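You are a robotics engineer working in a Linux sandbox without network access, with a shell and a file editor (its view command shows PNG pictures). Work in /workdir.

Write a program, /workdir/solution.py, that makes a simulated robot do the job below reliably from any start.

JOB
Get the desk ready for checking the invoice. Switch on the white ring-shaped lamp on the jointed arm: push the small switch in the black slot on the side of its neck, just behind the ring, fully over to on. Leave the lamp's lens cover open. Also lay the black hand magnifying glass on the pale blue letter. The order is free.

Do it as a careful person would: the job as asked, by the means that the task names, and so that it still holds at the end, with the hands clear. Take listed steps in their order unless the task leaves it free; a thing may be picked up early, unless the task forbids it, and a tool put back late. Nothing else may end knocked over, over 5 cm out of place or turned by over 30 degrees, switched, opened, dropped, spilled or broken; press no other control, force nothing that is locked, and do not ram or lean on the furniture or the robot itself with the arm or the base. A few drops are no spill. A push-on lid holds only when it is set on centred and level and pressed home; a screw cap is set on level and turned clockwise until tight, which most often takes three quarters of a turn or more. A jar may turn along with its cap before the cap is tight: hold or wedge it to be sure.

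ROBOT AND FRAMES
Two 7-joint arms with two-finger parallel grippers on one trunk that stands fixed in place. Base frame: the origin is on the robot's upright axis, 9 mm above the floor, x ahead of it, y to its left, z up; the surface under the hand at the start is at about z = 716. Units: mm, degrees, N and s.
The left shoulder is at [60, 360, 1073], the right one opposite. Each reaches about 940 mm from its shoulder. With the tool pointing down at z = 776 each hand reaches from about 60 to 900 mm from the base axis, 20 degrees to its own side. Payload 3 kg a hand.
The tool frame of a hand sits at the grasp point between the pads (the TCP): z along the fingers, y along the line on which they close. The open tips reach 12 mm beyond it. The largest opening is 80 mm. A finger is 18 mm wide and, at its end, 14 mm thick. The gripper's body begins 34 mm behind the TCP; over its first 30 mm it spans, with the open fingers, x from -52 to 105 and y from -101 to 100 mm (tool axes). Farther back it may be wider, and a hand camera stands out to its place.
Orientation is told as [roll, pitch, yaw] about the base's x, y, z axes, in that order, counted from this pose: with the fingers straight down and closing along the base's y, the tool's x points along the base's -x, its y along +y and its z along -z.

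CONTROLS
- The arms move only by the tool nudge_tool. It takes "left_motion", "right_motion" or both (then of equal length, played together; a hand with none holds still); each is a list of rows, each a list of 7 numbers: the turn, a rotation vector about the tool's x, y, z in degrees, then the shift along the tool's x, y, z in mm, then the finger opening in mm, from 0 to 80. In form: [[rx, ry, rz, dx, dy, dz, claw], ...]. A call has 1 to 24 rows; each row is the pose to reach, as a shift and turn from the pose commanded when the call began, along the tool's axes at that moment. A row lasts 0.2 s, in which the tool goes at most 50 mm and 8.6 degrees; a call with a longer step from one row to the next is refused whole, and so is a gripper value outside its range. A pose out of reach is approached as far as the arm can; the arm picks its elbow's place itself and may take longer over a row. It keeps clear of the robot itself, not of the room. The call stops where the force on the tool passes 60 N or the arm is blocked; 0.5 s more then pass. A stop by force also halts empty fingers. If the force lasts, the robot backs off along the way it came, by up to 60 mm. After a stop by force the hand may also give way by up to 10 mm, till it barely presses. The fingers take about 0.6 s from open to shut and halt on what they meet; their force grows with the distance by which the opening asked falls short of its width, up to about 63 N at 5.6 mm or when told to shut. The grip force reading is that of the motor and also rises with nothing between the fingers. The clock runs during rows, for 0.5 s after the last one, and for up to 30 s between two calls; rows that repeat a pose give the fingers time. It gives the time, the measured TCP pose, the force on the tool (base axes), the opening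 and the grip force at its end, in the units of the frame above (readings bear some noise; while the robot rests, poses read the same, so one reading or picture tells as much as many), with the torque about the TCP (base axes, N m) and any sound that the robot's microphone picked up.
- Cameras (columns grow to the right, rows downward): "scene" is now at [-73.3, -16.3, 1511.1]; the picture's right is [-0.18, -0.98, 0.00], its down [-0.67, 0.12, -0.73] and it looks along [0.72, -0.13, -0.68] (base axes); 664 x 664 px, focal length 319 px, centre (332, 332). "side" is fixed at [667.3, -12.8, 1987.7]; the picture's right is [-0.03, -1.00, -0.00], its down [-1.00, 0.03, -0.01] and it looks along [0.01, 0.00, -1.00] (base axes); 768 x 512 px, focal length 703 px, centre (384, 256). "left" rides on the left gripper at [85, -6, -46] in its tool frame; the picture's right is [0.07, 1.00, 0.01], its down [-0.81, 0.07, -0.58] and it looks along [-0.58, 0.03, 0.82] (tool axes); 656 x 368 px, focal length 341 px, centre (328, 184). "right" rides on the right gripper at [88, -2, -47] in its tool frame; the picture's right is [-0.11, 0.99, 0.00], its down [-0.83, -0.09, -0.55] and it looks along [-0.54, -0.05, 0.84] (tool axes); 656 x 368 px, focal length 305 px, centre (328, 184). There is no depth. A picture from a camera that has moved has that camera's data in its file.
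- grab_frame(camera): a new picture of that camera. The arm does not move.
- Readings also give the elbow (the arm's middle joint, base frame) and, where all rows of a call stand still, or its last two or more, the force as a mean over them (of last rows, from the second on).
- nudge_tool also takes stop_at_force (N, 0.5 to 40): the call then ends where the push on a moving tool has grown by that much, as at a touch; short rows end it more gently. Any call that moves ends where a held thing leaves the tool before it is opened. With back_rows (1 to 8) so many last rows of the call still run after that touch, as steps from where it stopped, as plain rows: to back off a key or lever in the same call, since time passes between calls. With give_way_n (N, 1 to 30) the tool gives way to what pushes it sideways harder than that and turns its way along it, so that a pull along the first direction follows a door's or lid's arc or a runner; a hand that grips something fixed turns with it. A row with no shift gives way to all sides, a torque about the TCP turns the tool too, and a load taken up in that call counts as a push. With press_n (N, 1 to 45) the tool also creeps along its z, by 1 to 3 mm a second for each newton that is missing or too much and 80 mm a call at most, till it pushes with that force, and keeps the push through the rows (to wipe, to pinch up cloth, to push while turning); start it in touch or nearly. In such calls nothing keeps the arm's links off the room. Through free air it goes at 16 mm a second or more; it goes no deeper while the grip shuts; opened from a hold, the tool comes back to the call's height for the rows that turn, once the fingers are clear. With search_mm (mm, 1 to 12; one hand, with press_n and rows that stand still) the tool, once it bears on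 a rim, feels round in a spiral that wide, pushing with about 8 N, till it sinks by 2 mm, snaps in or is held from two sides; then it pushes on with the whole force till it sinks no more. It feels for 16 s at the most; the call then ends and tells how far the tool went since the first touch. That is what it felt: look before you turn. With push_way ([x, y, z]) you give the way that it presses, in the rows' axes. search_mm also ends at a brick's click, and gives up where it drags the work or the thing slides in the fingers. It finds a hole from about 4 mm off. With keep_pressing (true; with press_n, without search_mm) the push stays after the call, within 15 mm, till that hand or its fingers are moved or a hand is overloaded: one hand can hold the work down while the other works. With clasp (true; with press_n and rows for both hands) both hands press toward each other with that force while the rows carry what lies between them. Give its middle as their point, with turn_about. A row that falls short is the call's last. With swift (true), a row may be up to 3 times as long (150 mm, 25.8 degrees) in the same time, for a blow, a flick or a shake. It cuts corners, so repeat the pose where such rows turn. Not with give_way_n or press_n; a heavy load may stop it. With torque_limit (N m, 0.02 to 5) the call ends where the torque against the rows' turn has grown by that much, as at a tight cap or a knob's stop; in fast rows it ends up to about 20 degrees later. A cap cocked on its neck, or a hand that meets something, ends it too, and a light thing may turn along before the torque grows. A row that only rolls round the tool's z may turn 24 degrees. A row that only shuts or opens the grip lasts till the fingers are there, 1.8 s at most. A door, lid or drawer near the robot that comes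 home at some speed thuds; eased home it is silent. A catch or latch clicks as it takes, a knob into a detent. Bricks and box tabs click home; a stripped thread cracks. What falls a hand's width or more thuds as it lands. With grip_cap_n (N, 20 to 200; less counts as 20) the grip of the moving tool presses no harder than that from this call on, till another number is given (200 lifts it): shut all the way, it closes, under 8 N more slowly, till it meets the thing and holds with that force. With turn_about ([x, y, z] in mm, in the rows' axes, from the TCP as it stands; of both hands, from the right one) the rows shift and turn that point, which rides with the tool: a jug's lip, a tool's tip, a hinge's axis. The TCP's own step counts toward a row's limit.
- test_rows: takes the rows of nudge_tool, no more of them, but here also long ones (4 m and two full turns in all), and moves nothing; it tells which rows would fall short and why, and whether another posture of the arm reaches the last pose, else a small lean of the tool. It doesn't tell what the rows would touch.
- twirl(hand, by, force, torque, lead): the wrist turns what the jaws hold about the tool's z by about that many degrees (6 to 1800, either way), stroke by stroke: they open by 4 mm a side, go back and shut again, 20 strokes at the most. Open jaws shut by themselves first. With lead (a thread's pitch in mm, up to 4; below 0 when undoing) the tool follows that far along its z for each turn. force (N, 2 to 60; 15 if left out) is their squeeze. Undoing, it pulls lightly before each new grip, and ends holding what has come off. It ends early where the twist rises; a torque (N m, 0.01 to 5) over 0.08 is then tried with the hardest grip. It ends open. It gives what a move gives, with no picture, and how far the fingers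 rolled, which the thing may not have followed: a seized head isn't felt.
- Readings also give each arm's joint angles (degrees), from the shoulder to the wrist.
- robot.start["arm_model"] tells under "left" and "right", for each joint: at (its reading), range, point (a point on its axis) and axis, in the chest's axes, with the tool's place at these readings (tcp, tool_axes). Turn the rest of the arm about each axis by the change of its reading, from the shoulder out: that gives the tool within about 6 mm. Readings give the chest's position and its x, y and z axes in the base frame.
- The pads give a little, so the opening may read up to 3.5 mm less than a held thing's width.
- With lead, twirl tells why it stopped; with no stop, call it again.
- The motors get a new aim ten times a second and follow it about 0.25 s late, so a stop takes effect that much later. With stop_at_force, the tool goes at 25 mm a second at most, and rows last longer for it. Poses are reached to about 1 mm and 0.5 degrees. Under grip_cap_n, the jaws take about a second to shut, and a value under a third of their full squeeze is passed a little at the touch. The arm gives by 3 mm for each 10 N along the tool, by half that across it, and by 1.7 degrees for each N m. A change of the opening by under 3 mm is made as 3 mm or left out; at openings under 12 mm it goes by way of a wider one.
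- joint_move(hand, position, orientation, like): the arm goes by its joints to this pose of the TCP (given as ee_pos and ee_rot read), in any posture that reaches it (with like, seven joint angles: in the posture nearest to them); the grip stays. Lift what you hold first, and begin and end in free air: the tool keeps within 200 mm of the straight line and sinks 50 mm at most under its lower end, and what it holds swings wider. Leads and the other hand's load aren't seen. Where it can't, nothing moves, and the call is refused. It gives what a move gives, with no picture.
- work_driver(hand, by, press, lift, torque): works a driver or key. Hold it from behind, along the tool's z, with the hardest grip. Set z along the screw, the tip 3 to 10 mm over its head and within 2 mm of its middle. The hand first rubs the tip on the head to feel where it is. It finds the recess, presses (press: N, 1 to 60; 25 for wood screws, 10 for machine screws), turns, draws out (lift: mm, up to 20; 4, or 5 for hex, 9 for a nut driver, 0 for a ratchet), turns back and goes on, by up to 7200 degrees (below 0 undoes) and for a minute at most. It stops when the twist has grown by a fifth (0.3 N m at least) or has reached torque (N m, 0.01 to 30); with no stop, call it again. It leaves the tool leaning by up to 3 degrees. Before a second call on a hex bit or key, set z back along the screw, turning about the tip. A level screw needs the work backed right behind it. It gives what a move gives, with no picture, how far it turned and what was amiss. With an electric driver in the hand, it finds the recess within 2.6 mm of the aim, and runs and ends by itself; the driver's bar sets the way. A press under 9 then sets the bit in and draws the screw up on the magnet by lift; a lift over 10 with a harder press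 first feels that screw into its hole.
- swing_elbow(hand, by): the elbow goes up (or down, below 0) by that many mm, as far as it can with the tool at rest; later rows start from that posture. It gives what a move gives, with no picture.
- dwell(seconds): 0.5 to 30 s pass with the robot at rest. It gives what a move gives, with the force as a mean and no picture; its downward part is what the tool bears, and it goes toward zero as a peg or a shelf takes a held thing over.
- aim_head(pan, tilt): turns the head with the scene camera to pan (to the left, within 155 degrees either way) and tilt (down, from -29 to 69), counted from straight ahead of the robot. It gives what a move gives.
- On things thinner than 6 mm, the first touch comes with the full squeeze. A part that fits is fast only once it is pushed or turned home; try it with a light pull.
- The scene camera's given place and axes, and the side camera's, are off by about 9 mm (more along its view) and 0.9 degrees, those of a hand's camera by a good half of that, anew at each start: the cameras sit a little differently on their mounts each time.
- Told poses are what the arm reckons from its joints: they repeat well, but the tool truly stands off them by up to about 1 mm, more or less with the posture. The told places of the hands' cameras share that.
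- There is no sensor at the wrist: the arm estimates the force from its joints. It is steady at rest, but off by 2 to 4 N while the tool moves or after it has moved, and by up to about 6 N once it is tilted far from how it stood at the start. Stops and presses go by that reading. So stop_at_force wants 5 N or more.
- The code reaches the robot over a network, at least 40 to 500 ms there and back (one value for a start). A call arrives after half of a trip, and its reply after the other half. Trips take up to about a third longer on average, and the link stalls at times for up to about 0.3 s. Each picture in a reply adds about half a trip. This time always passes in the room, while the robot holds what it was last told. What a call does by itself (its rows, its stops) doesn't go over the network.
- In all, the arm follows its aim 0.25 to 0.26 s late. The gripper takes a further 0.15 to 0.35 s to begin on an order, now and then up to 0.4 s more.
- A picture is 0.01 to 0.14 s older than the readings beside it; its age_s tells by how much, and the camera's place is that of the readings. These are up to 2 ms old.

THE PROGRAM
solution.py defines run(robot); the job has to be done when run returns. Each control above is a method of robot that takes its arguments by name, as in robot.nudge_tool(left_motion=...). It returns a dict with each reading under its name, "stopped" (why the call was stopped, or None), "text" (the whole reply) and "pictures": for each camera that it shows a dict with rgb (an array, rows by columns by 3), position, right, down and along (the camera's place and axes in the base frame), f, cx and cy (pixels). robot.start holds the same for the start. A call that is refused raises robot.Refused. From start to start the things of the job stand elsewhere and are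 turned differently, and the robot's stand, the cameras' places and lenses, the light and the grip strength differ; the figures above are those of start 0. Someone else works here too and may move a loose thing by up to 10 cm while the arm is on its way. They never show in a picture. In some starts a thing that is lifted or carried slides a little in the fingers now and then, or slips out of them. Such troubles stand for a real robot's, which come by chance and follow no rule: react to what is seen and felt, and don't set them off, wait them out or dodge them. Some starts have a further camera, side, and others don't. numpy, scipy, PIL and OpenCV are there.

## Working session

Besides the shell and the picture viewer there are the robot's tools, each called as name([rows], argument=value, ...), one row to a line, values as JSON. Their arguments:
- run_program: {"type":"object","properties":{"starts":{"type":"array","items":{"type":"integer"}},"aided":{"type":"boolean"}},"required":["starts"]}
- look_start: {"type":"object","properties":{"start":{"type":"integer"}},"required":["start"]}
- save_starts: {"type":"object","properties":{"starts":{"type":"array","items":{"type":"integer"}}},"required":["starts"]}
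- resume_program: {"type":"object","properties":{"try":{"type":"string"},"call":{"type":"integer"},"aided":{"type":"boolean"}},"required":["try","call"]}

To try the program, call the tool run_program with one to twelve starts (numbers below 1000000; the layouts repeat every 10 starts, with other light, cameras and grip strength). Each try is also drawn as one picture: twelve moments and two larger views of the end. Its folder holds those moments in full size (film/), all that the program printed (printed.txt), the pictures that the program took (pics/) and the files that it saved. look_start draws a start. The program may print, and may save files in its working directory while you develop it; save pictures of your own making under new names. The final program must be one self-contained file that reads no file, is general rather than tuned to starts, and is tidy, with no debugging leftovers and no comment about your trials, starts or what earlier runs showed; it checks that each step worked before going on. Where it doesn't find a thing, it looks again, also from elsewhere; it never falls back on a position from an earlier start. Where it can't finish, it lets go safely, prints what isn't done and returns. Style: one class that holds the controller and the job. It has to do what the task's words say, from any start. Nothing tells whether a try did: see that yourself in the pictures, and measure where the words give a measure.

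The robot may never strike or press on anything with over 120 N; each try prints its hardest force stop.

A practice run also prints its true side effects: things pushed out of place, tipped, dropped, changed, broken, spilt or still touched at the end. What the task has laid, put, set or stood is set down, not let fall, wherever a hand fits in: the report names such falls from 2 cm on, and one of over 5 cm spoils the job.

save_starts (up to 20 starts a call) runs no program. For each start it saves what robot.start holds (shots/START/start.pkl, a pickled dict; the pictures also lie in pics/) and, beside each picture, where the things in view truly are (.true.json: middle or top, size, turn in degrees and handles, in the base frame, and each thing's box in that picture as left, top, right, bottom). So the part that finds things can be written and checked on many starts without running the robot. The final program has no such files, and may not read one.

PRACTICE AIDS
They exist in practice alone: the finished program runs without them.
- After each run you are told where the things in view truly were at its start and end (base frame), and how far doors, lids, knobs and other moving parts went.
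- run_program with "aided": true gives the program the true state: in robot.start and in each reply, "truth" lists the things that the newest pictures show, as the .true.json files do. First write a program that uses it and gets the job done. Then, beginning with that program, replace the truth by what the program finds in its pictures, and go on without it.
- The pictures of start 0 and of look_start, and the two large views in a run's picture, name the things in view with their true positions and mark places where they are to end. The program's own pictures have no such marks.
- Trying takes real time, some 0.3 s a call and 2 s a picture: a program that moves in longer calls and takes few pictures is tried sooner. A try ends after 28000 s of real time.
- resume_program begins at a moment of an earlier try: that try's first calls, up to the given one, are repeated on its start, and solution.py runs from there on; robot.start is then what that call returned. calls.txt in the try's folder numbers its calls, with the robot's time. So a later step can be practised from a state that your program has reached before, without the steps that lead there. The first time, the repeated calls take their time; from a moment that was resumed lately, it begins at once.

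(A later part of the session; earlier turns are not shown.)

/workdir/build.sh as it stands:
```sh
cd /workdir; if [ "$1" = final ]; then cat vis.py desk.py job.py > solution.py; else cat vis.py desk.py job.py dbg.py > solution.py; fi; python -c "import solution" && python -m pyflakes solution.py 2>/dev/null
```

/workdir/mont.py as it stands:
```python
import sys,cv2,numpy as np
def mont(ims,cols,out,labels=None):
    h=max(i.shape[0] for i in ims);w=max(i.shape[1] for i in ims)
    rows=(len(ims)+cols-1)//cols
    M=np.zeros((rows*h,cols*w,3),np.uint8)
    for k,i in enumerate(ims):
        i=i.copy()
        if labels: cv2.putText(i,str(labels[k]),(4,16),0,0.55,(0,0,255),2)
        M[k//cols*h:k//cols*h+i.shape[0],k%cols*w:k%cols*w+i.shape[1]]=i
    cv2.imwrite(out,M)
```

```bash
cd /workdir && cat vis.py
```

```text
"""Switch on the ring lamp and lay the hand magnifier on the pale blue letter.

Units are mm, degrees and N. Places are in the base frame unless said otherwise.
"""
from types import SimpleNamespace

import cv2
import numpy as np
from scipy import ndimage
from scipy.optimize import least_squares
from scipy.spatial.transform import Rotation

HANDS = ("left", "right")
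OTHER_HAND = {"left": "right", "right": "left"}
UP = np.array([0.0, 0.0, 1.0])
TOOL_DOWN = np.diag([-1.0, 1.0, -1.0])
TIP = 12.0                  # the finger tips reach this far beyond the TCP
ROUGH_DESK_Z = 720.0        # only the middle of the searches; the height is measured

# The lamp head is measured from its switch knob at "off": along the slot toward
# the ring, out of the neck's side, and out of the ring's front.
ALONG, OUT, FRONT = np.eye(3)
RING_MIDDLE = np.array([139.7, -31.4, 0.0])
KNUCKLE_FACE = np.array([-43.7, -17.4, 56.8])
COVER_HINGE = np.array([73.8, -31.4, 26.1])
COVER_OPEN = 103.0
SLOT_FACE = -3.2
SWITCH_TRAVEL = 14.0
LAMP_MARGIN = 15.0
KNOB_WIDTH = 13.0
KNOB_OPENING = 44.0         # wide, as a finger that rubs on the knob swivels the lamp

LETTER_SIZE = (162.0, 114.0)
LETTER_TOP = 5.0
LIKELY_SHEET_MATCH = 0.7
SURE_SHEET_MATCH = 0.92
LEAST_GLASS_MATCH = 0.7
SURE_GLASS_MATCH = 0.8
GLASS_MID_HEIGHT = 9.0
GRASP_OFFSET = 30.0         # from the magnifier's middle toward the end of its handle
GRASP_OPENING = 54.0

# Where the hand's camera looks at the switch from, in the lamp head's axes: the way to the
# camera, its distance, how far along the slot it aims, and where the top of the picture points.
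WHOLE_HEAD = ([-0.24, 0.60, 0.74], 360, 40, [0.45, 0, 0.89])
SWITCH_VIEWS = (([0.11, 0.80, 0.56], 215, 10, [0, 0, 1]),
                ([-0.47, 0.80, 0.30], 200, 10, [-0.89, 0, 0.45]))
SQUARE_TO_SLOT = ([0.0, 0.88, 0.47], 190, 7, [-0.89, 0, 0.45])

# Balls (x, y, z, radius) in the tool's axes that enclose fingers, gripper, camera and wrist.
HAND_BALLS = np.array([[0, -45, -5, 22], [0, 45, -5, 22], [0, -65, -74, 44], [0, 0, -74, 44],
                       [0, 65, -74, 44], [85, 0, -55, 30], [0, 0, -155, 75], [0, 0, -230, 75]], float)


# ---------------------------------------------------------------- geometry

def unit(vector):
    vector = np.asarray(vector, float)
    return vector / np.maximum(np.linalg.norm(vector, axis=-1, keepdims=True), 1e-9)


def heading(angle):
    """The level unit vector at this angle from the x axis."""
    angle = np.radians(angle)
    return np.stack([np.cos(angle), np.sin(angle), np.zeros_like(angle)], -1)


def angle_of(vector):
    return np.degrees(np.arctan2(vector[..., 1], vector[..., 0]))


def wrap(angle):
    return (angle + 180.0) % 360.0 - 180.0


def level_distance(a, b):
    return np.linalg.norm((a - b)[..., :2], axis=-1)


def grid(*ranges):
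    """Every combination of the given values, one to a row."""
    return np.stack(np.meshgrid(*ranges, indexing="ij"), -1).reshape(-1, len(ranges)).astype(float)


def line(start, end, count):
    """Points along a straight edge, each with its tangent."""
    points = np.linspace(start, end, count)
    return np.stack([points, np.broadcast_to(unit(points[-1] - points[0]), points.shape)], 1)


def arc(middle, first, second, radius, span, count):
    """Points along a round edge, each with its tangent."""
    t = np.radians(np.linspace(*span, count))[:, None]
    return np.stack([middle + radius * (np.cos(t) * first + np.sin(t) * second),
                     np.cos(t) * second - np.sin(t) * first], 1)


# ---------------------------------------------------------------- pictures

def make_view(picture, tool=None, opening=None, mount_error=np.zeros(6)):
    """A picture with its camera. In a hand's picture the fingers are masked out."""
    rgb = np.asarray(picture["rgb"], np.float32)
    view = SimpleNamespace(
        rgb=rgb, eye=np.array(picture["position"], float), f=picture["f"],
        axes=np.column_stack([picture["right"], picture["down"], picture["along"]]),
        centre=np.array([picture["cx"], picture["cy"]]) - 0.5,
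        tool=tool, opening=opening, valid=np.ones(rgb.shape[:2], np.float32))
    if tool is not None:
        view = remounted(view, mount_error)
        for side in (-1, 1):
            finger = np.vstack([grid([-14, 14], [-5, 19], [16, -4]), grid([-16, 16], [0, 36], [-30])])
            finger[:, 1] = side * (finger[:, 1] + opening / 2)
            corners = project(view, finger @ tool[0].T + tool[1]).astype(np.int32)
            cv2.fillConvexPoly(view.valid, cv2.convexHull(corners), 0.0)
    return view


def remounted(view, error):
    """The view with its camera shifted by error[:3] and turned by error[3:], in its own axes."""
    turn = Rotation.from_rotvec(error[3:], degrees=True).as_matrix()
    return SimpleNamespace(**{**vars(view), "eye": view.eye + view.axes @ error[:3],
                              "axes": view.axes @ turn})


def project(view, points):
    local = (points - view.eye) @ view.axes
    return local[..., :2] / np.maximum(local[..., 2:], 1.0) * view.f + view.centre


def sample(image, pixels):
    """The image's values at any array of pixel places; zero outside it."""
    flat = np.clip(pixels.reshape(-1, 2), -9.0, 9999.0).astype(np.float32)
    padded = np.pad(flat, ((0, -len(flat) % 1024), (0, 0))).reshape(-1, 1024, 2)
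    values = cv2.remap(image, padded, None, cv2.INTER_LINEAR).reshape(-1, *image.shape[2:])
    return values[:len(flat)].reshape(*pixels.shape[:-1], *image.shape[2:])


def blur(image, sigma):
    return cv2.GaussianBlur(image, (0, 0), sigma)


def gradients(image):
    return cv2.Sobel(image, -1, 1, 0, scale=0.125), cv2.Sobel(image, -1, 0, 1, scale=0.125)


def edge_field(view, spread):
    """Per pixel: the edge's doubled direction, and how plain and grey the surface is."""
    gx, gy = gradients(blur(view.rgb, 0.8))
    xx, yy, xy = (gx * gx).mean(2), (gy * gy).mean(2), (gx * gy).mean(2)
    energy = xx + yy + 12.0
    colour = blur(view.rgb, 1.0) + 8.0
    tint = np.ptp(colour, axis=2) / colour.max(2)
    plain = 12.0 / energy * np.clip((0.4 - tint) / 0.15, 0, 1) * np.clip(colour.max(2) / 45 - 1, 0, 1)
    return blur(np.dstack([(xx - yy) / energy, 2 * xy / energy, plain]) * view.valid[..., None], spread)


def nearest_edges(image, pixels, tangents, reach):
    """For each model point the best picture edge across it: place, normal and strength."""
    normals = unit(tangents)[:, ::-1] * [1, -1]
    steps = np.arange(-reach - 1, reach + 1.01, 0.25)
    profile = sample(image, pixels[:, None] + steps[:, None] * normals[:, None])
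    rise = np.linalg.norm(profile[:, 8:] - profile[:, :-8], axis=2)
    steps = steps[5:-5]
    peaks = rise[:, 1:-1] * (rise[:, 1:-1] >= np.maximum(rise[:, 2:], rise[:, :-2]))
    best = (peaks / (peaks + 25) * np.exp(-0.5 * (steps / reach) ** 2)).argmax(1)
    inside = ((pixels > reach + 2) & (pixels < np.array(image.shape[1::-1]) - reach - 3)).all(1)
    return pixels + steps[best, None] * normals, normals, peaks[np.arange(len(best)), best] * inside


# ---------------------------------------------------------------- fingers

def camera_shift(views):
    """How far a hand's camera sits off its told place, from where it sees the black pads end.

    The views show the fingers at different openings. Gives no shift if they don't show them.
    """
    greys = [np.log(blur(view.rgb.mean(2), 0.8) + 10) for view in views]
    seam = grid([9], [-1, 1], np.arange(-3.7, 10.4, 1.0))

    def match(shifts):
        total = 0.0
        for view, grey in zip(views, greys):
            pad, back = (project(view, (seam * [1, view.opening / 2 + y, 1]) @ view.tool[0].T
                                 + view.tool[1] - (shifts @ view.axes.T)[:, None]) for y in (7.7, 9.1))
            contrast = np.clip((sample(grey, back) - sample(grey, pad)) / 0.9, 0, 1) - 0.45
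            total += (contrast * (sample(np.ones_like(grey), pad) > 0.99)).sum(1)
        return total / len(views) - 0.5 * ((shifts / [8, 8, 14]) ** 2).sum(1)

    coarse = grid(np.arange(-10, 10.1, 0.5), np.arange(-10, 11), np.arange(-18, 19))
    fine = coarse[match(coarse).argmax()] + grid(*[np.arange(-1, 1.1, 0.25)] * 3)
    matches = match(fine)
    return fine[matches.argmax()] * (matches.max() > 2.0)


# ---------------------------------------------------------------- the lamp

def lamp_axes(lamp):
    """Rows ALONG, OUT, FRONT for lamp poses (x, y, z of the knob, yaw, lean from upright)."""
    ahead, lean = heading(lamp[..., 3]), np.radians(lamp[..., 4:5])
    return np.stack([np.sin(lean) * ahead - np.cos(lean) * UP, np.cross(ahead, UP),
                     np.cos(lean) * ahead + np.sin(lean) * UP], -2)


def on_lamp(lamp, points):
    origin = lamp[:3] if lamp.ndim == 1 else lamp[:, None, :3]
    return np.asarray(points, float) @ lamp_axes(lamp) + origin


def head_edges():
    """The sharp edges of the ring and of the knuckle that carries it."""
    rims = [(65.6, 19.9, (-70, 160), 30), (99.4, 9.9, (-10, 155), 24),
            (93.9, -18.8, (60, 155), 16), (62.3, -26.0, (-70, -10), 8)]
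    return np.concatenate([arc(KNUCKLE_FACE, ALONG, FRONT, 17.6, (0, 345), 24)] + [
        arc(RING_MIDDLE + depth * FRONT, ALONG, OUT, radius, span, count)
        for radius, depth, span, count in rims])


def slot_edges():
    """The border of the half of the slot that lies bare while the lamp is off."""
    return np.concatenate([line([22, SLOT_FACE, -7], [22, SLOT_FACE, 7], 10),
                           line([11, SLOT_FACE, 8.8], [20, SLOT_FACE, 8.8], 8),
                           line([14, SLOT_FACE, -8.8], [20, SLOT_FACE, -8.8], 6)])


def cover_edges(opened, count):
    """The rim of the lens cover, opened by this angle."""
    way = np.cos(np.radians(opened)) * ALONG + np.sin(np.radians(opened)) * FRONT
    return arc(COVER_HINGE + 66 * way, way, OUT, 63, (25, 335), count)


def head_outline():
    """The head's edges as seen from afar, with its neck and its open cover."""
    return np.concatenate([
        head_edges()[::2],
        arc(RING_MIDDLE + 9.9 * FRONT, ALONG, OUT, 99.4, (-125, 50), 20),
        arc(RING_MIDDLE + 19.9 * FRONT, ALONG, OUT, 65.6, (10, 140), 8),
        cover_edges(COVER_OPEN, 12),
        line([-22, -57, 19], [40, -57, 19], 5), line([-22, -6, -16], [40, -6, -16], 5)])


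def edge_match(lamps, edges, view, field):
    """How well these edges of the lamp fall on the picture's edges, for each lamp pose."""
    pixels = project(view, on_lamp(lamps, edges[:, 0]))
    tx, ty = np.moveaxis(unit(project(view, on_lamp(lamps, edges.sum(1))) - pixels), -1, 0)
    found = sample(field, pixels)
    return (found[..., 0] * (ty * ty - tx * tx) - found[..., 1] * 2 * tx * ty).mean(-1)


def head_match(lamps, view, field):
    """How well each of the lamp poses explains the picture."""
    face = arc(RING_MIDDLE + 15 * FRONT, ALONG, OUT, 83, (-100, 170), 16)[:, 0]
    plain = sample(field, project(view, on_lamp(lamps, face)))[..., 2].mean(-1)
    return edge_match(lamps, head_outline(), view, field) + 0.3 * plain


def lamps_from_rings(rings):
    """Lamp poses from poses that give the ring's middle in place of the knob."""
    lamps = rings.copy()
    lamps[..., :3] -= RING_MIDDLE @ lamp_axes(rings)
    return lamps


def settle_lamp(lamp, views, fields, spread, count):
    """The best lamp pose near this one, by a narrowing random search, and its match."""
    random = np.random.default_rng(0)
    best = np.r_[on_lamp(lamp, RING_MIDDLE), lamp[3:]][None]
    for narrowing in 0.65 ** np.arange(7):
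        rings = best[random.integers(len(best), size=count)]
        rings = np.vstack([best, rings + random.normal(size=(count, 5)) * spread * narrowing])
        match = np.mean([head_match(lamps_from_rings(rings), view, field)
                         for view, field in zip(views, fields)], 0)
        best = rings[np.argsort(-match)[:count // 60]]
    return lamps_from_rings(best[0]), match.max()


def find_lamp(view):
    """Search a whole picture for the lamp head. Gives its rough pose and its match."""
    rough, sharp = edge_field(view, 2.0), edge_field(view, 1.0)
    rows, columns = np.nonzero(view.valid[::3, ::3])
    rays = np.c_[(3 * np.c_[columns, rows] - view.centre) / view.f, np.ones(len(rows))] @ view.axes.T
    rays = rays[rays[:, 2] < -0.1]
    places = view.eye + rays * (ROUGH_DESK_Z + 240 - view.eye[2]) / rays[:, 2:]
    places = places[np.abs(np.linalg.norm(places[:, :2], axis=1) - 800) < 420]
    if not len(places):
        return None, 0.0
    guesses = []
    for turn in range(-30, 76, 15):
        lamps = lamps_from_rings(np.c_[places, angle_of(-places) + turn, np.full(len(places), 27.0)])
        match = head_match(lamps, view, rough)
        guesses.append((match.max(), lamps[match.argmax()]))
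    guesses.sort(key=lambda guess: -guess[0])
    return max((settle_lamp(lamp, [view], [sharp], [12, 12, 12, 8, 2], 600) for _, lamp in guesses[:4]),
               key=lambda result: result[1])


def fit_lamp(lamp, error, views):
    """Fit the lamp's pose and the error of the hand camera's mount to the edges in its views.

    Also tells the shares of the slot's border and of the head's edges that lie where they should.
    """
    slot = slot_edges()
    model = np.concatenate([slot, head_edges()])
    images = [blur(view.rgb, 0.8) for view in views]
    start = np.r_[lamp, error]
    doubt = np.array([30, 30, 30, 8, 8, 3, 3, 3, 0.4, 0.4, 0.4])

    def pixels(x, view, ahead=0.0):
        return project(remounted(view, x[5:]), on_lamp(x[:5], model[:, 0] + ahead * model[:, 1]))

    def misses(x, places, normals):
        return ((np.array([pixels(x, view) for view in views]) - places) * normals).sum(2)

    def residuals(x, places, normals, strengths):
        return np.r_[misses(x, places, normals)[strengths > 7], (x - start) / doubt]

    x = start
    for reach in (9, 6, 4, 3, 2):
        found = [nearest_edges(image, pixels(x, view), pixels(x, view, 0.1) - pixels(x, view), reach)
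                 for view, image in zip(views, images)]
        places, normals, strengths = found = tuple(map(np.array, zip(*found)))
        x = least_squares(residuals, x, args=found, loss="cauchy", f_scale=reach / 4, max_nfev=20).x
    hits = (np.abs(misses(x, places, normals)) < 1.0) & (strengths > 12)
    return SimpleNamespace(lamp=x[:5], error=x[5:], slot=hits[:, :len(slot)].mean(), head=hits[:, len(slot):].mean())


def refine_lamp(lamp, views):
    """The best fit of the lamp to a hand's views, begun from several guesses of the camera's place."""
    fields = [edge_field(view, 2.5) for view in views]
    fits = []
    for error in np.vstack([np.zeros(6), 8 * np.eye(3, 6), -8 * np.eye(3, 6)]):
        shifted = [remounted(view, error) for view in views]
        guess = lamp + np.r_[shifted[0].eye - views[0].eye, 0, 0]
        guess, _ = settle_lamp(guess, shifted, fields, [4, 4, 4, 1.5, 1.5], 300)
        fits.append(fit_lamp(guess, error, views))
    return max(fits, key=lambda fit: fit.slot + 5 * fit.head)


def bare_slot(view, lamp):
    """How much of the black slot lies bare behind the knob and ahead of it, in mm."""
    along = np.arange(-14, 28, 0.25)
    points = grid(along, [SLOT_FACE], [-3, 0, 3])
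    profile = sample(view.rgb, project(view, on_lamp(lamp, points))).reshape(len(along), -1).mean(1)
    black, white = np.percentile(profile, [12, 65])
    runs, count = ndimage.label(profile < (black + white) / 2)
    if black > 0.6 * white or not count:
        return 0.0, 0.0
    run = along[runs == 1 + np.bincount(runs)[1:].argmax()]
    return (np.ptp(run), 0.0) if run.mean() < SWITCH_TRAVEL / 2 else (0.0, np.ptp(run))


def cover_angle(views, lamp):
    """How far the lens cover stands open."""
    angles, fields = np.arange(20, 116, 3), [edge_field(view, 2.0) for view in views]
    return max(angles, key=lambda angle: sum(edge_match(lamp, cover_edges(angle, 40), view, field)
                                             for view, field in zip(views, fields)))


def lamp_hull(lamp):
    """Points over the lamp's head, open cover and arm, for keeping clear of them."""
    cover = cover_edges(COVER_OPEN, 16)[:, 0]
    tab = COVER_HINGE + 152 * unit(cover.mean(0) - COVER_HINGE)
    rims = [arc(RING_MIDDLE + depth * FRONT, ALONG, OUT, 100, (0, 345), 24)[:, 0] for depth in (-20, 15)]
    head = np.vstack([cover, tab, *rims, grid([-30, 10], [-60, 5], [-20, 22]), grid([-60, -30], [-46, -17], [70])])
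    arm = on_lamp(lamp, KNUCKLE_FACE) - np.arange(0, 300, 30)[:, None] * (heading(lamp[3]) - 0.12 * UP)
    return np.vstack([on_lamp(lamp, head), arm])
```

```bash
cd /workdir && ls runs | tail -20; ls -t *.py | head -10; cat ex10.py; ls runs/017_start44/pics | tr '\n' ' ' | sed 's/[0-9a-z_]*\.json//g'
```

```text
015_start24
016_start10
016_start23
016_start24
016_start28
017_start30
017_start31
017_start32
017_start33
017_start34
017_start35
017_start36
017_start37
017_start38
017_start39
017_start40
017_start44
018_start44
019_start44
020_start44
solution.py
ts.py
dbg.py
job.py
desk.py
vis.py
desk_v3.py
job_v3.py
tb2.py
lp.py
import numpy as np
from scipy.spatial.transform import Rotation as Rot
R0=np.diag([-1.,1,-1])
def run(robot):
    st=dict(robot.start); op=[54.]
    def pose(): return Rot.from_euler('xyz',st['right_ee_rot'],degrees=True).as_matrix()@R0, np.array(st['right_ee_pos'])
    def go(p,yaw=None,step=22,**k):
        R,q=pose(); d=(np.array(p)-q)@R
        r=np.zeros(3) if yaw is None else Rot.from_matrix(R.T@Rot.from_euler('z',yaw,degrees=True).as_matrix()@R0).as_rotvec(degrees=True)
        n=int(min(24,max(1,np.ceil(np.linalg.norm(d)/step),np.ceil(np.linalg.norm(r)/7))))
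        o=robot.nudge_tool(right_motion=[[*map(float,np.r_[r,d]*(i+1)/n),op[0]] for i in range(n)],**k); st.update(o); return o
    def truth():
        o=robot.grab_frame(camera='right')
        return [t for t in o['truth'] if t['name']=='magnifying glass'][0] if isinstance(o['truth'],list) else [t for t in o['truth']['things'] if t['name']=='magnifying glass'][0]
    for i,(cap,dz,off) in enumerate([(40,2.5,32),(200,2.0,32),(200,2.0,12)]*4):
        t=truth(); yaw=t['yaw']; u=-np.array([np.cos(np.radians(yaw)),np.sin(np.radians(yaw)),0])
        g=np.array(t['centre'])+off*u; g[2]=741.8+dz
        go(g+[0,0,25],yaw); go(g,yaw,step=8)
        op[0]=0.; go(pose()[1],grip_cap_n=cap); go(pose()[1]); truth()
        w=[st['right_width']]; ff=st['right_finger_force']; tl=[]
        for p in (g+[0,0,34],g+[20,50,34],g+[0,0,34]):
            if w[-1]<w[0]-3: break
            o=go(p,yaw); w.append(o['right_width']); tl.append(truth()['tilt'])
        print(cap,off,'F',ff,w,'tilt',tl)
        if w[-1]>w[0]-3: go(g,step=8)
        op[0]=54.; go(pose()[1]); go(pose()[1]+[0,0,30])
 000_left.png  000_right.png  000_scene.png  000_side.png  006_scene.png  011_right.png  014_right.png  018_right.png  021_right.png  050_right.png  054_right.png  058_scene.png  061_right.png  065_right.png  069_right.png  073_right.png  076_right.png  082_right.png  088_right.png  092_right.png  098_right.png  104_right.png  115_right.png  119_right.png  122_right.png  126_right.png  131_right.png  137_right.png  149_right.png  152_right.png  155_right.png  159_right.png  164_right.png  170_right.png  184_right.png  187_right.png  190_right.png  194_right.png  199_right.png  205_right.png  218_right.png  221_right.png 
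```

```bash
cd /workdir && for r in 018_start44 019_start44 020_start44; do echo $r; cat runs/$r/printed.txt | head -20; ls runs/$r/pics | grep png | tr '\n' ' '; echo; done; history | tail -5; ls -t /tmp/*.py 2>/dev/null | head
```

```text
018_start44
left [404.6, 520.7, 1292.8] [0.0, -0.2, 25.1] 80.0 [1.3, -0.5, 1.0] [-47.8, 433.0, 1372.9]
right [262.2, -614.9, 779.0] [-0.2, -0.2, -91.8] 22.5 [-2.0, -0.4, -2.1] [156.9, -464.1, 1367.0]
[{'name': 'magnifying glass', 'centre': [261.0, -646.0, 762.0], 'size': [197.0, 88.0, 18.0], 'yaw': -92.0, 'tilt': 14, 'foot_top_z': [729.0, 795.0], 'handles': [[262.0, -598.0, 774.0]]}]
177_right.png 
019_start44
left [404.5, 520.9, 1292.7] [0.0, -0.2, 25.1] 80.0 [2.0, -0.3, -0.2] [-47.8, 433.0, 1372.9]
right [184.0, -750.0, 779.1] [0.2, -0.1, -122.2] 22.5 [0.5, -0.3, -1.7] [137.9, -517.1, 1349.0]
[{'name': 'magnifying glass', 'centre': [167.0, -776.0, 764.0], 'size': [197.0, 88.0, 18.0], 'yaw': -122.0, 'tilt': 11, 'foot_top_z': [735.0, 792.0], 'handles': [[192.0, -735.0, 773.0]]}]
175_right.png 
020_start44
40 32 F 37.0 [22.5, 22.5, 22.5, 22.5] tilt [1, 1, 1]
200 32 F 68.4 [22.3, 22.3, 22.3, 22.3] tilt [0, 1, 1]
200 12 F 67.8 [18.4, 0.0] tilt [0]
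40 32 F 40.1 [22.5, 22.5, 22.5, 22.5] tilt [0, 0, 0]
200 32 F 68.1 [22.3, 0.0] tilt [0]
200 12 F 67.7 [18.4, 18.4, 18.4, 18.4] tilt [1, 0, 0]
40 32 F 40.0 [22.5, 22.5, 22.5, 22.5] tilt [0, 0, 3]
200 32 F 68.0 [22.3, 22.3, 22.3, 22.3] tilt [1, 0, 0]
200 12 F 68.3 [18.4, 0.0] tilt [0]
40 32 F 39.9 [22.5, 22.5, 22.5, 22.5] tilt [0, 0, 0]
200 32 F 67.6 [22.3, 22.3, 22.3, 22.3] tilt [0, 1, 0]
200 12 F 68.1 [18.4, 18.4, 18.4, 18.4] tilt [0, 0, 0]
171_right.png 172_right.png 178_right.png 180_right.png 182_right.png 184_right.png 189_right.png 194_right.png 196_right.png 198_right.png 201_right.png 205_right.png 210_right.png 213_right.png 216_right.png 221_right.png 223_right.png 226_right.png 228_right.png 232_right.png 238_right.png 240_right.png 243_right.png 248_right.png 251_right.png 253_right.png 255_right.png 259_right.png 265_right.png 267_right.png 269_right.png 271_right.png 275_right.png 281_right.png 283_right.png 285_right.png 287_right.png 291_right.png 297_right.png 299_right.png 302_right.png 307_right.png 309_right.png 312_right.png 314_right.png 318_right.png 323_right.png 325_right.png 327_right.png 330_right.png 334_right.png 339_right.png 341_right.png 343_right.png 345_right.png 
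/tmp/e.py
```

```bash
cd /workdir && cat /tmp/e.py | head -50; sh build.sh
```

```text
MODE = 'B'
def push_switch(self, hand, depth):
    way, side, front = lamp_axes(self.lamp)
    grip = MODE == 'B'
    behind, out = (-2.0 if grip else -20.0), SLOT_FACE + TIP + 2.7 - depth
    self.opening[hand] = 28.0 if grip else 0.0
    self.move(hand, self.push_pose(behind, 60), step=25)
    self.set_fingers(hand, self.opening[hand])
    self.move(hand, self.push_pose(behind, out + 12), step=15, settle=1)
    self.move(hand, self.push_pose(behind, out), step=3, settle=1, stop_at_force=8)
    at_rest = np.array(self.state[f"{hand}_ft_force"])
    if grip: self.set_fingers(hand, 0.0); self.look(hand)
    d = unit(way - (0.27 if grip else 0.45) * front); o = []
    for k in range(22):
        r = self.shift(hand, 3 * d, step=3)
        f = lamp_axes(self.lamp) @ (at_rest - r[f"{hand}_ft_force"]); q = lamp_axes(self.lamp) @ (self.pose(hand)[1] - self.lamp[:3])
        o.append(f"{q[0]:.0f}:{f[0]:.0f},{f[2]:.0f}" + ('*' if r.get('heard') else ''))
        if r['stopped'] or f[0] > 42 or q[0] - behind > (38 if grip else 42): break
    print(' '.join(o), r['stopped'], r[f'{hand}_width']); self.look(hand)
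    self.shift(hand, -(5 if grip else 12) * d, step=5)
    if grip: self.set_fingers(hand, 30.0)
    self.shift(hand, 60 * side, step=20)
    raise RuntimeError('end')
DeskJob.push_switch = push_switch
DeskJob.lay_glass = lambda self: None
```

run_program(starts=[33,44,34,5,23,16], aided=true)

```text
start 33: the program ran to its end; ended at 145 s after 116 calls; force stops 0; side effects: none; picture: runs/021_start33/film.png
truly, at the start (base frame, mm): magnifier lamp switch middle [815.0, 272.0, 1089.0], slid to 0.0 (shut 0.0, open 14.0); magnifying glass middle [565.0, 26.0, 738.0], turned -82.0 degrees; blue letter middle [780.0, -110.0, 732.0], turned -89.0 degrees; magnifier lamp lens cover middle [752.0, 171.0, 1074.0], turned to 98.2 degrees (shut 0.0, open 110.0); magnifier lamp head middle [797.0, 211.0, 978.0], turned to 10.0 degrees (shut -80.0, open 40.0)
truly, at the end (base frame, mm): magnifier lamp switch middle [811.0, 265.0, 1072.0], slid to 14.0 (shut 0.0, open 14.0); magnifying glass middle [764.0, -112.0, 742.0], turned -83.0 degrees; blue letter middle [783.0, -109.0, 732.0], turned -88.0 degrees
truly, parts that move: magnifier lamp switch slides from 0 (shut) to 14 (open) mm: 0 at the start, 0 to 14 on the way, 14 at the end; magnifier lamp lens cover turns from 0 (shut) to 110 (open) degrees: 98.2 at the start, 98 to 98.2 on the way, 98 at the end; magnifier lamp head turns from -80 (shut) to 40 (open) degrees: 10 at the start, 10 to 10 on the way, 10 at the end; magnifier lamp upper arm turns from -15 (shut) to 85 (open) degrees: -15 at the start, -15 to -14.9 on the way, -14.9 at the end; letter scale pan slides from -2 (shut) to 52 (open) mm: 35.5 at the start, 35.5 to 40.4 on the way, 40.4 at the end; radio power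 switch slides from 0 (shut) to 14 (open) mm: 0 at the start, 0 to 0 on the way, 0 at the end; radio volume dial turns from 0 (shut) to 240 (open) degrees: 0 at the start, 0 to 0 on the way, 0 at the end; radio tuning dial turns from 0 (shut) to 280 (open) degrees: 35 at the start, 35 to 35 on the way, 35 at the end
The lamp is switched on.
The magnifying glass lies on the blue letter.

start 44: the program ran to its end; ended at 155 s after 127 calls; force stops 0; side effects: none; picture: runs/021_start44/film.png
truly, at the start (base frame, mm): magnifier lamp switch middle [738.0, -491.0, 1089.0], slid to 0.0 (shut 0.0, open 14.0); magnifying glass middle [167.0, -817.0, 738.0], turned -139.0 degrees; blue letter middle [394.0, -767.0, 732.0], turned -36.0 degrees; magnifier lamp lens cover middle [627.0, -512.0, 1083.0], turned to 107.0 degrees (shut 0.0, open 110.0); magnifier lamp head middle [681.0, -518.0, 978.0], turned to 10.0 degrees (shut -80.0, open 40.0)
truly, at the end (base frame, mm): magnifier lamp switch middle [728.0, -490.0, 1062.0], slid to 14.0 (shut 0.0, open 14.0); magnifying glass middle [388.0, -744.0, 743.0], turned -84.0 degrees; blue letter middle [397.0, -766.0, 732.0], turned -35.0 degrees; magnifier lamp lens cover middle [623.0, -512.0, 1066.0], turned to 106.7 degrees (shut 0.0, open 110.0); small cabinet door middle [540.0, 817.0, 1079.0], turned to 10.3 degrees (shut 0.0, open 95.0); magnifier lamp head middle [680.0, -518.0, 963.0], turned to 9.9 degrees (shut -80.0, open 40.0)
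truly, parts that move: magnifier lamp switch slides from 0 (shut) to 14 (open) mm: 0 at the start, 0 to 14 on the way, 14 at the end; magnifier lamp lens cover turns from 0 (shut) to 110 (open) degrees: 107 at the start, 106.7 to 107 on the way, 106.7 at the end; magnifier lamp head turns from -80 (shut) to 40 (open) degrees: 10 at the start, 9.9 to 10 on the way, 9.9 at the end; small cabinet door turns from 0 (shut) to 95 (open) degrees: 10.3 at the start, 10.3 to 10.3 on the way, 10.3 at the end; magnifier lamp upper arm turns from -15 (shut) to 85 (open) degrees: -15 at the start, -15 to -14.9 on the way, -14.9 at the end; letter scale pan slides from -2 (shut) to 52 (open) mm: 35.9 at the start, 35.9 to 52 on the way, 52 at the end; radio power switch slides from 0 (shut) to 14 (open) mm: 0 at the start, 0 to 0 on the way, 0 at the end; radio volume dial turns from 0 (shut) to 240 (open) degrees: 0 at the start, 0 to 0 on the way, 0 at the end
The lamp is switched on.
The magnifying glass lies on the blue letter.

start 34: the program ran to its end; ended at 162 s after 165 calls; force stops 0; side effects: none; picture: runs/021_start34/film.png
truly, at the start (base frame, mm): magnifier lamp switch middle [738.0, -491.0, 1089.0], slid to 0.0 (shut 0.0, open 14.0); magnifying glass middle [167.0, -817.0, 738.0], turned -139.0 degrees; blue letter middle [394.0, -767.0, 732.0], turned -36.0 degrees; magnifier lamp lens cover middle [627.0, -512.0, 1083.0], turned to 107.0 degrees (shut 0.0, open 110.0); magnifier lamp head middle [681.0, -517.0, 978.0], turned to 10.0 degrees (shut -80.0, open 40.0); magnifier lamp upper arm middle [883.0, -539.0, 1176.0], turned to -15.0 degrees (shut -15.0, open 85.0)
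truly, at the end (base frame, mm): magnifier lamp switch middle [728.0, -490.0, 1062.0], slid to 14.0 (shut 0.0, open 14.0); magnifying glass middle [395.0, -767.0, 743.0], turned -77.0 degrees; blue letter middle [396.0, -767.0, 732.0], turned -35.0 degrees; magnifier lamp lens cover middle [623.0, -511.0, 1066.0], turned to 106.8 degrees (shut 0.0, open 110.0); magnifier lamp head middle [679.0, -517.0, 963.0], turned to 9.9 degrees (shut -80.0, open 40.0)
truly, parts that move: magnifier lamp switch slides from 0 (shut) to 14 (open) mm: 0 at the start, 0 to 14 on the way, 14 at the end; magnifier lamp lens cover turns from 0 (shut) to 110 (open) degrees: 107 at the start, 106.8 to 107 on the way, 106.8 at the end; magnifier lamp head turns from -80 (shut) to 40 (open) degrees: 10 at the start, 9.9 to 10 on the way, 9.9 at the end; magnifier lamp upper arm turns from -15 (shut) to 85 (open) degrees: -15 at the start, -15 to -14.9 on the way, -14.9 at the end; letter scale pan slides from -2 (shut) to 52 (open) mm: 35.9 at the start, 35.9 to 52 on the way, 52 at the end; radio power switch slides from 0 (shut) to 14 (open) mm: 0 at the start, 0 to 0 on the way, 0 at the end; radio volume dial turns from 0 (shut) to 240 (open) degrees: 0 at the start, 0 to 0 on the way, 0 at the end; radio tuning dial turns from 0 (shut) to 280 (open) degrees: 35 at the start, 35 to 35 on the way, 35 at the end
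The lamp is switched on.
The magnifying glass lies on the blue letter.

start 5: the program ran to its end; ended at 121 s after 117 calls; force stops 0; side effects: none; picture: runs/021_start5/film.png
truly, at the start (base frame, mm): magnifier lamp switch middle [695.0, 299.0, 1087.0], slid to 0.0 (shut 0.0, open 14.0); magnifying glass middle [404.0, -172.0, 737.0], turned 153.0 degrees; blue letter middle [653.0, -80.0, 730.0], turned 89.0 degrees; magnifier lamp lens cover middle [630.0, 205.0, 1078.0], turned to 104.3 degrees (shut 0.0, open 110.0); magnifier lamp upper arm middle [833.0, 367.0, 1174.0], turned to -15.0 degrees (shut -15.0, open 85.0); magnifier lamp head middle [674.0, 240.0, 976.0], turned to 10.0 degrees (shut -80.0, open 40.0)
truly, at the end (base frame, mm): magnifier lamp switch middle [690.0, 293.0, 1066.0], slid to 14.0 (shut 0.0, open 14.0); magnifying glass middle [633.0, -91.0, 741.0], turned -75.0 degrees; blue letter middle [656.0, -79.0, 730.0], turned 90.0 degrees; magnifier lamp lens cover middle [629.0, 203.0, 1068.0], turned to 104.1 degrees (shut 0.0, open 110.0)
truly, parts that move: magnifier lamp switch slides from 0 (shut) to 14 (open) mm: 0 at the start, 0 to 14 on the way, 14 at the end; magnifier lamp lens cover turns from 0 (shut) to 110 (open) degrees: 104.3 at the start, 104.1 to 104.3 on the way, 104.1 at the end; magnifier lamp upper arm turns from -15 (shut) to 85 (open) degrees: -15 at the start, -15 to -14.8 on the way, -14.8 at the end; magnifier lamp head turns from -80 (shut) to 40 (open) degrees: 10 at the start, 10 to 10 on the way, 10 at the end; letter scale pan slides from -2 (shut) to 52 (open) mm: 35.9 at the start, 35.9 to 45.3 on the way, 45.3 at the end; radio power switch slides from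 0 (shut) to 14 (open) mm: 0 at the start, 0 to 0 on the way, 0 at the end; radio volume dial turns from 0 (shut) to 240 (open) degrees: 0 at the start, 0 to 0 on the way, 0 at the end; radio tuning dial turns from 0 (shut) to 280 (open) degrees: 35 at the start, 35 to 35 on the way, 35 at the end
The lamp is switched on.
The magnifying glass lies on the blue letter.

start 23: the program ran to its end; ended at 124 s after 107 calls; force stops 0; side effects: none; picture: runs/021_start23/film.png
truly, at the start (base frame, mm): magnifier lamp switch middle [815.0, 272.0, 1089.0], slid to 0.0 (shut 0.0, open 14.0); magnifying glass middle [565.0, 26.0, 738.0], turned -82.0 degrees; blue letter middle [780.0, -110.0, 732.0], turned -89.0 degrees; magnifier lamp lens cover middle [751.0, 171.0, 1074.0], turned to 98.2 degrees (shut 0.0, open 110.0); magnifier lamp upper arm middle [948.0, 347.0, 1175.0], turned to -15.0 degrees (shut -15.0, open 85.0); magnifier lamp head middle [797.0, 212.0, 978.0], turned to 10.0 degrees (shut -80.0, open 40.0)
truly, at the end (base frame, mm): magnifier lamp switch middle [811.0, 267.0, 1073.0], slid to 14.0 (shut 0.0, open 14.0); magnifying glass middle [788.0, -114.0, 742.0], turned -59.0 degrees; blue letter middle [783.0, -109.0, 732.0], turned -88.0 degrees
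truly, parts that move: magnifier lamp switch slides from 0 (shut) to 14 (open) mm: 0 at the start, 0 to 14 on the way, 14 at the end; magnifier lamp lens cover turns from 0 (shut) to 110 (open) degrees: 98.2 at the start, 98 to 98.2 on the way, 98 at the end; magnifier lamp upper arm turns from -15 (shut) to 85 (open) degrees: -15 at the start, -15 to -14.9 on the way, -14.9 at the end; magnifier lamp head turns from -80 (shut) to 40 (open) degrees: 10 at the start, 10 to 10 on the way, 10 at the end; letter scale pan slides from -2 (shut) to 52 (open) mm: 35.4 at the start, 35.4 to 39.2 on the way, 39.2 at the end; radio power switch slides from 0 (shut) to 14 (open) mm: 0 at the start, 0 to 0 on the way, 0 at the end; radio volume dial turns from 0 (shut) to 240 (open) degrees: 0 at the start, 0 to 0 on the way, 0 at the end; radio tuning dial turns from 0 (shut) to 280 (open) degrees: 35 at the start, 35 to 35 on the way, 35 at the end
The lamp is switched on.
The magnifying glass lies on the blue letter.

start 16: the program ran to its end; ended at 146 s after 121 calls; force stops 0; side effects: none; picture: runs/021_start16/film.png
truly, at the start (base frame, mm): magnifier lamp switch middle [809.0, 219.0, 1080.0], slid to 0.0 (shut 0.0, open 14.0); magnifying glass middle [504.0, -233.0, 730.0], turned 31.0 degrees; blue letter middle [741.0, -148.0, 723.0], turned -89.0 degrees
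truly, at the end (base frame, mm): magnifier lamp switch middle [801.0, 212.0, 1053.0], slid to 14.0 (shut 0.0, open 14.0); magnifying glass middle [744.0, -149.0, 735.0], turned 61.0 degrees; blue letter middle [745.0, -146.0, 723.0], turned -87.0 degrees
truly, parts that move: magnifier lamp switch slides from 0 (shut) to 14 (open) mm: 0 at the start, 0 to 14 on the way, 14 at the end; magnifier lamp lens cover turns from 0 (shut) to 110 (open) degrees: 102.1 at the start, 101.8 to 102.1 on the way, 101.8 at the end; magnifier lamp upper arm turns from -15 (shut) to 85 (open) degrees: -15 at the start, -15 to -14.9 on the way, -14.9 at the end; magnifier lamp head turns from -80 (shut) to 40 (open) degrees: 10 at the start, 9.8 to 10 on the way, 9.8 at the end; letter scale pan slides from -2 (shut) to 52 (open) mm: 35.5 at the start, 35.5 to 52 on the way, 52 at the end; radio power switch slides from 0 (shut) to 14 (open) mm: 0 at the start, 0 to 0 on the way, 0 at the end; radio volume dial turns from 0 (shut) to 240 (open) degrees: 0 at the start, 0 to 0 on the way, 0 at the end; radio tuning dial turns from 0 (shut) to 280 (open) degrees: 35 at the start, 35 to 35 on the way, 35 at the end
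The lamp is switched on.
The magnifying glass lies on the blue letter.
```

```bash
cd /workdir; python ts.py 021_start33 021_start44 021_start34 021_start5 021_start23 021_start16
```

```text
021_start33 L0.76 fit1.00/0.57 bare(0,14.25) bare(14.50,0) cove98 check:T g0.72 S0.55/0.51/0.45 |cio| aim g0.81 S0.71/0.65/0.65 |cio| aim g0.71 S0.69/0.54/0.52 |cio| aim g0.71 S0.68/0.50/0.46 |cio| g0.87 S1.05/1.00/0.38 cs[0.0,-4.5,4.5] g S1.46/1.26/0.64 |cir| surf733 g g g S1.48/1.32/0.60 S1.36/0.86/0.30 S1.35/1.34/0.65 |fL| g0.98 g1.00 |mG| |pT| glass:T lowe740.80 glass:T pick_:T k.88 k.89 k.90 k.90 k.90 k.91 k.91 k.91 k.91 lowe747.30 g0.86 g0.81 S1.00/0.95/0.37 S1.03/0.89/0.71 |rL|
021_start44 L0.82 fit1.00/0.54 bare(0,15) bare(15.75,0) cove104 check:T g S1.11/0.83/0.64 g1.00 S1.26/1.20/0.53 |cir| surf733 g1.00 g g S1.47/1.27/0.53 S1.22 S1.39/1.07/0.67 |fL| g1.00 g1.00 |mG| |pT| glass:F pick_:F g0.99 g1.00 |mG| |pT| glass:T lowe743.20 glass:T pick_:T k.95 k.95 k.93 k.89 k.85 k.83 k.83 k.83 k.83 k.83 k.83 k.83 k.84 lowe749.60 g0.88 g0.84 S0.82/0.31 S0.97/0.68/0.22 |rL|
021_start34 L0.81 fit1.00/0.56 bare(0,14) bare(15.50,0) cove107 check:T g S1.27/0.86/0.71 g0.99 S1.22/1.19/0.37 |cir| surf735 g0.99 g0.80 g S1.37/1.18/0.43 S1.23 S1.44/1.24/0.36 |fL| g0.99 g1.00 |mG| |pT| glass:T lowe741.40 glass:T pick_:T STOP[ in row 3 (right hand): the held thing left the tool; the commanded po] g1.00 g S1.27 S1.24/0.82 |rL| g0.99 g1.00 |mG| |pT| glass:T lowe741.20 glass:T pick_:T STOP[ in row 2 (right hand): the held thing left the tool; the commanded po] g1.00 g S1.27 S1.25/0.83 |rL| g0.98 g1.00 |mG| |pT| glass:T lowe741.30 glass:T pick_:T k1 k1 k.99 k.98 k.98 k.95 k.98 k.98 k.98 k.98 k.97 k.98 lowe747.50 g0.89 g0.95 S0.82 S0.85/0.85 |rL|
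021_start5 L0.76 fit1.00/0.51 bare(0,14.25) bare(15,0) cove104 check:T g0.78 S0.91/0.85/0.80 cs[3.5,-2.0,3.8] g S1.37/1.19/0.57 |cir| surf731 g g g S1.40/1.21/0.59 S1.48/1.42/0.49 S1.36/1.27/0.82 |fL| g g0.90 g0.97 |mG| |pT| glass:T lowe739.60 glass:T pick_:T k1 k.99 k.95 k.89 k.90 k.89 k.78 k.78 k.75 k.73 k.71 k.03 lowe746 g0.90 g0.83 S1.11/1.00/0.30 S0.99/0.94/0.78 |rL|
021_start23 L0.75 fit1.00/0.51 bare(0,14.25) bare(14.75,0) cove101 check:T g0.86 S1.02/0.90/0.60 cs[1.2,-2.8,1.0] g S0.97/0.88/0.61 |cir| surf732 g g g S0.98/0.91/0.65 S1.37/1.22 S1.24/1.16/0.35 |fL| g0.92 g0.97 |mG| |pT| glass:T lowe742.10 glass:T pick_:T k.93 k.93 k.93 k.93 k.94 k.93 k.93 k.93 k.93 lowe749.10 g0.94 g0.96 S1.03/0.72/0.34 S0.95/0.90 |rL|
021_start16 L0.76 fit1.00/0.55 bare(0,14.75) bare(15.75,0) cove101 check:T g0.93 S0.71/0.66/0.51 |cio| aim g0.96 S0.47/0.41/0.41 |cio| aim g0.93 S0.68/0.66/0.54 |cio| aim g0.93 S0.67/0.63/0.58 |cio| g S1.14/0.93/0.77 cs[2.0,-2.2,10.2] g S1.41/1.22/0.49 |cir| surf723 g g g S1.41/1.22/0.50 S1.36/1.26/0.64 S1.41/1.18/0.78 |fL| g0.97 g0.97 |mG| |pT| glass:T lowe733.40 glass:T pick_:T k1 k1 k1 k1 k1 k1 k1 k1 k1 lowe739.90 g0.96 g0.95 S1.07/0.83/0.45 S1.07/0.77/0.66 |rL|
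```

```bash
cd /workdir && cat sh.py; grep -n -B3 -A3 "outline_kept" runs/021_start5/trace.txt | cut -c1-220 | tail -40; grep -n "measure_glass" runs/021_start*/trace.txt | cut -c1-250
```

```text
import sys
from dl import *
from mont import mont
ims=[];lab=[]
for a in sys.argv[2:]:
    r,ks=a.split(':'); L=load(r)
    for k in ks.split(','):
        im=L[int(k)]['pic']['rgb'][...,::-1]; ims.append(cv2.resize(im,(492,276),interpolation=cv2.INTER_AREA)); lab.append(f'{r}#{k}')
mont(ims,int(sys.argv[1]),'v/a.png',lab)
114-  grab right #19
115-  nudge_tool 88.5 right [431.2, -187.0, 775.8] [-0.6, -0.1, -26.0] F[1.5, -0.7, -1.4] w20.4 q[18, 18, 5, 152, -11, 10, 59]  
116-  grab right #20
117:outline_kept -> 1.00
118-  nudge_tool 89.7 right [457.6, -170.8, 775.9] [0.4, 0.3, -18.8] F[-0.2, -1.8, 0.4] w20.4 q[15, 21, 8, 147, -11, 13, 52]  
119-  grab right #21
120:outline_kept -> 0.99
121-  nudge_tool 91.0 right [482.8, -154.0, 775.0] [-0.2, 0.0, -11.6] F[0.3, -1.3, -1.3] w20.4 q[15, 24, 8, 141, -13, 16, 47]  
122-  grab right #22
123:outline_kept -> 0.95
124-  nudge_tool 92.2 right [507.9, -138.1, 776.1] [0.2, -0.1, -4.0] F[-0.7, -0.5, -0.3] w20.4 q[14, 26, 10, 136, -14, 19, 41]  
125-  grab right #23
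126:outline_kept -> 0.89
127-  nudge_tool 93.4 right [534.4, -120.8, 775.1] [0.0, 0.1, 2.9] F[0.8, -1.1, 0.0] w20.4 q[13, 30, 12, 129, -16, 22, 35]  
128-  grab right #24
129:outline_kept -> 0.90
130-  nudge_tool 94.7 right [547.9, -113.6, 776.2] [0.0, -0.2, 17.7] F[-1.0, 0.0, -0.4] w20.4 q[10, 32, 15, 126, -19, 24, 22]  
131-  grab right #25
132:outline_kept -> 0.89
133-  nudge_tool 95.9 right [560.3, -104.1, 775.5] [0.0, 0.0, 32.5] F[0.4, -1.4, 0.0] w20.2 q[8, 34, 17, 122, -22, 27, 10]  
134-  grab right #26
135:outline_kept -> 0.78
136-  nudge_tool 97.2 right [573.3, -96.2, 774.8] [0.0, -0.1, 46.8] F[0.4, -0.8, -0.8] w20.2 q[6, 36, 20, 119, -25, 29, -3]  
137-  grab right #27
138:outline_kept -> 0.78
139-  nudge_tool 98.4 right [586.9, -87.8, 776.3] [0.0, 0.4, 61.9] F[0.2, 0.4, -0.5] w20.2 q[4, 39, 23, 115, -28, 32, -16]  
140-  grab right #28
141:outline_kept -> 0.75
142-  nudge_tool 99.7 right [599.6, -80.6, 775.5] [0.2, -0.2, 75.7] F[-1.2, -1.5, 0.7] w20.2 q[2, 41, 25, 112, -30, 34, -29]  
143-  grab right #29
144:outline_kept -> 0.73
145-  nudge_tool 101.1 right [611.7, -72.2, 775.6] [-0.4, -0.1, 91.0] F[-2.2, -3.1, -0.1] w20.2 q[0, 44, 27, 108, -33, 36, -42]  
146-  grab right #30
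147:outline_kept -> 0.71
148-  nudge_tool 102.4 right [625.3, -63.2, 775.1] [0.2, 0.2, 105.3] F[0.7, -2.2, -1.2] w19.9 q[-1, 47, 30, 103, -35, 40, -56]  
149-  grab right #31
150:outline_kept -> 0.03
151-  nudge_tool 103.5 right [625.3, -63.2, 775.3] [0.2, 0.2, 105.3] F[0.7, -2.1, -1.3] w19.9 q[-1, 47, 30, 104, -35, 40, -56]  
152-  nudge_tool 104.3 right [625.3, -63.2, 775.2] [0.2, 0.2, 105.3] F[0.7, -2.2, -1.3] w19.9 q[-1, 47, 30, 104, -35, 40, -56]  
153-  nudge_tool 107.8 right [625.6, -62.8, 746.0] [0.1, 0.4, 105.8] F[1.0, -1.0, 2.6] w19.9 q[1, 50, 28, 102, -37, 37, -55]  stopped in row 14 (right hand): the force on the tool changed by as much as was asked; the com
runs/021_start16/trace.txt:119:measure_glass -> ({ring=[552.1, -205.0, 718.0] way=[-0.9, -0.5, 0.0] match=0.97 length=192.00 middle=[505.8, -232.8, 718.0]},(V,V))
runs/021_start23/trace.txt:93:measure_glass -> ({ring=[571.2, -17.2, 727.0] way=[-0.1, 1.0, 0.0] match=0.97 length=184.00 middle=[564.5, 32.4, 727.0]},(V,V))
runs/021_start33/trace.txt:116:measure_glass -> ({ring=[570.4, -22.6, 728.0] way=[-0.1, 1.0, 0.0] match=1.00 length=183.00 middle=[563.8, 26.5, 728.0]},(V,V))
runs/021_start34/trace.txt:92:measure_glass -> ({ring=[127.8, -848.5, 730.0] way=[0.8, 0.6, 0.0] match=1.00 length=191.00 middle=[168.5, -813.7, 730.0]},(V,V))
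runs/021_start34/trace.txt:133:measure_glass -> ({ring=[134.3, -844.1, 730.0] way=[0.8, 0.7, 0.0] match=1.00 length=192.00 middle=[175.2, -808.9, 730.0]},(V,V))
runs/021_start34/trace.txt:174:measure_glass -> ({ring=[137.1, -838.8, 730.0] way=[0.8, 0.7, 0.0] match=1.00 length=192.00 middle=[177.8, -803.3, 730.0]},(V,V))
runs/021_start44/trace.txt:91:measure_glass -> ({ring=[127.2, -850.4, 728.0] way=[0.8, 0.6, 0.0] match=1.00 length=193.00 middle=[168.7, -815.0, 728.0]},(V,V))
runs/021_start44/trace.txt:110:measure_glass -> ({ring=[73.8, -829.1, 728.0] way=[0.7, 0.7, 0.0] match=1.00 length=194.00 middle=[114.4, -791.9, 728.0]},(V,V))
runs/021_start5/trace.txt:98:measure_glass -> ({ring=[357.4, -151.3, 726.0] way=[0.9, -0.4, 0.0] match=0.97 length=188.00 middle=[404.1, -174.2, 726.0]},(V,V))
```

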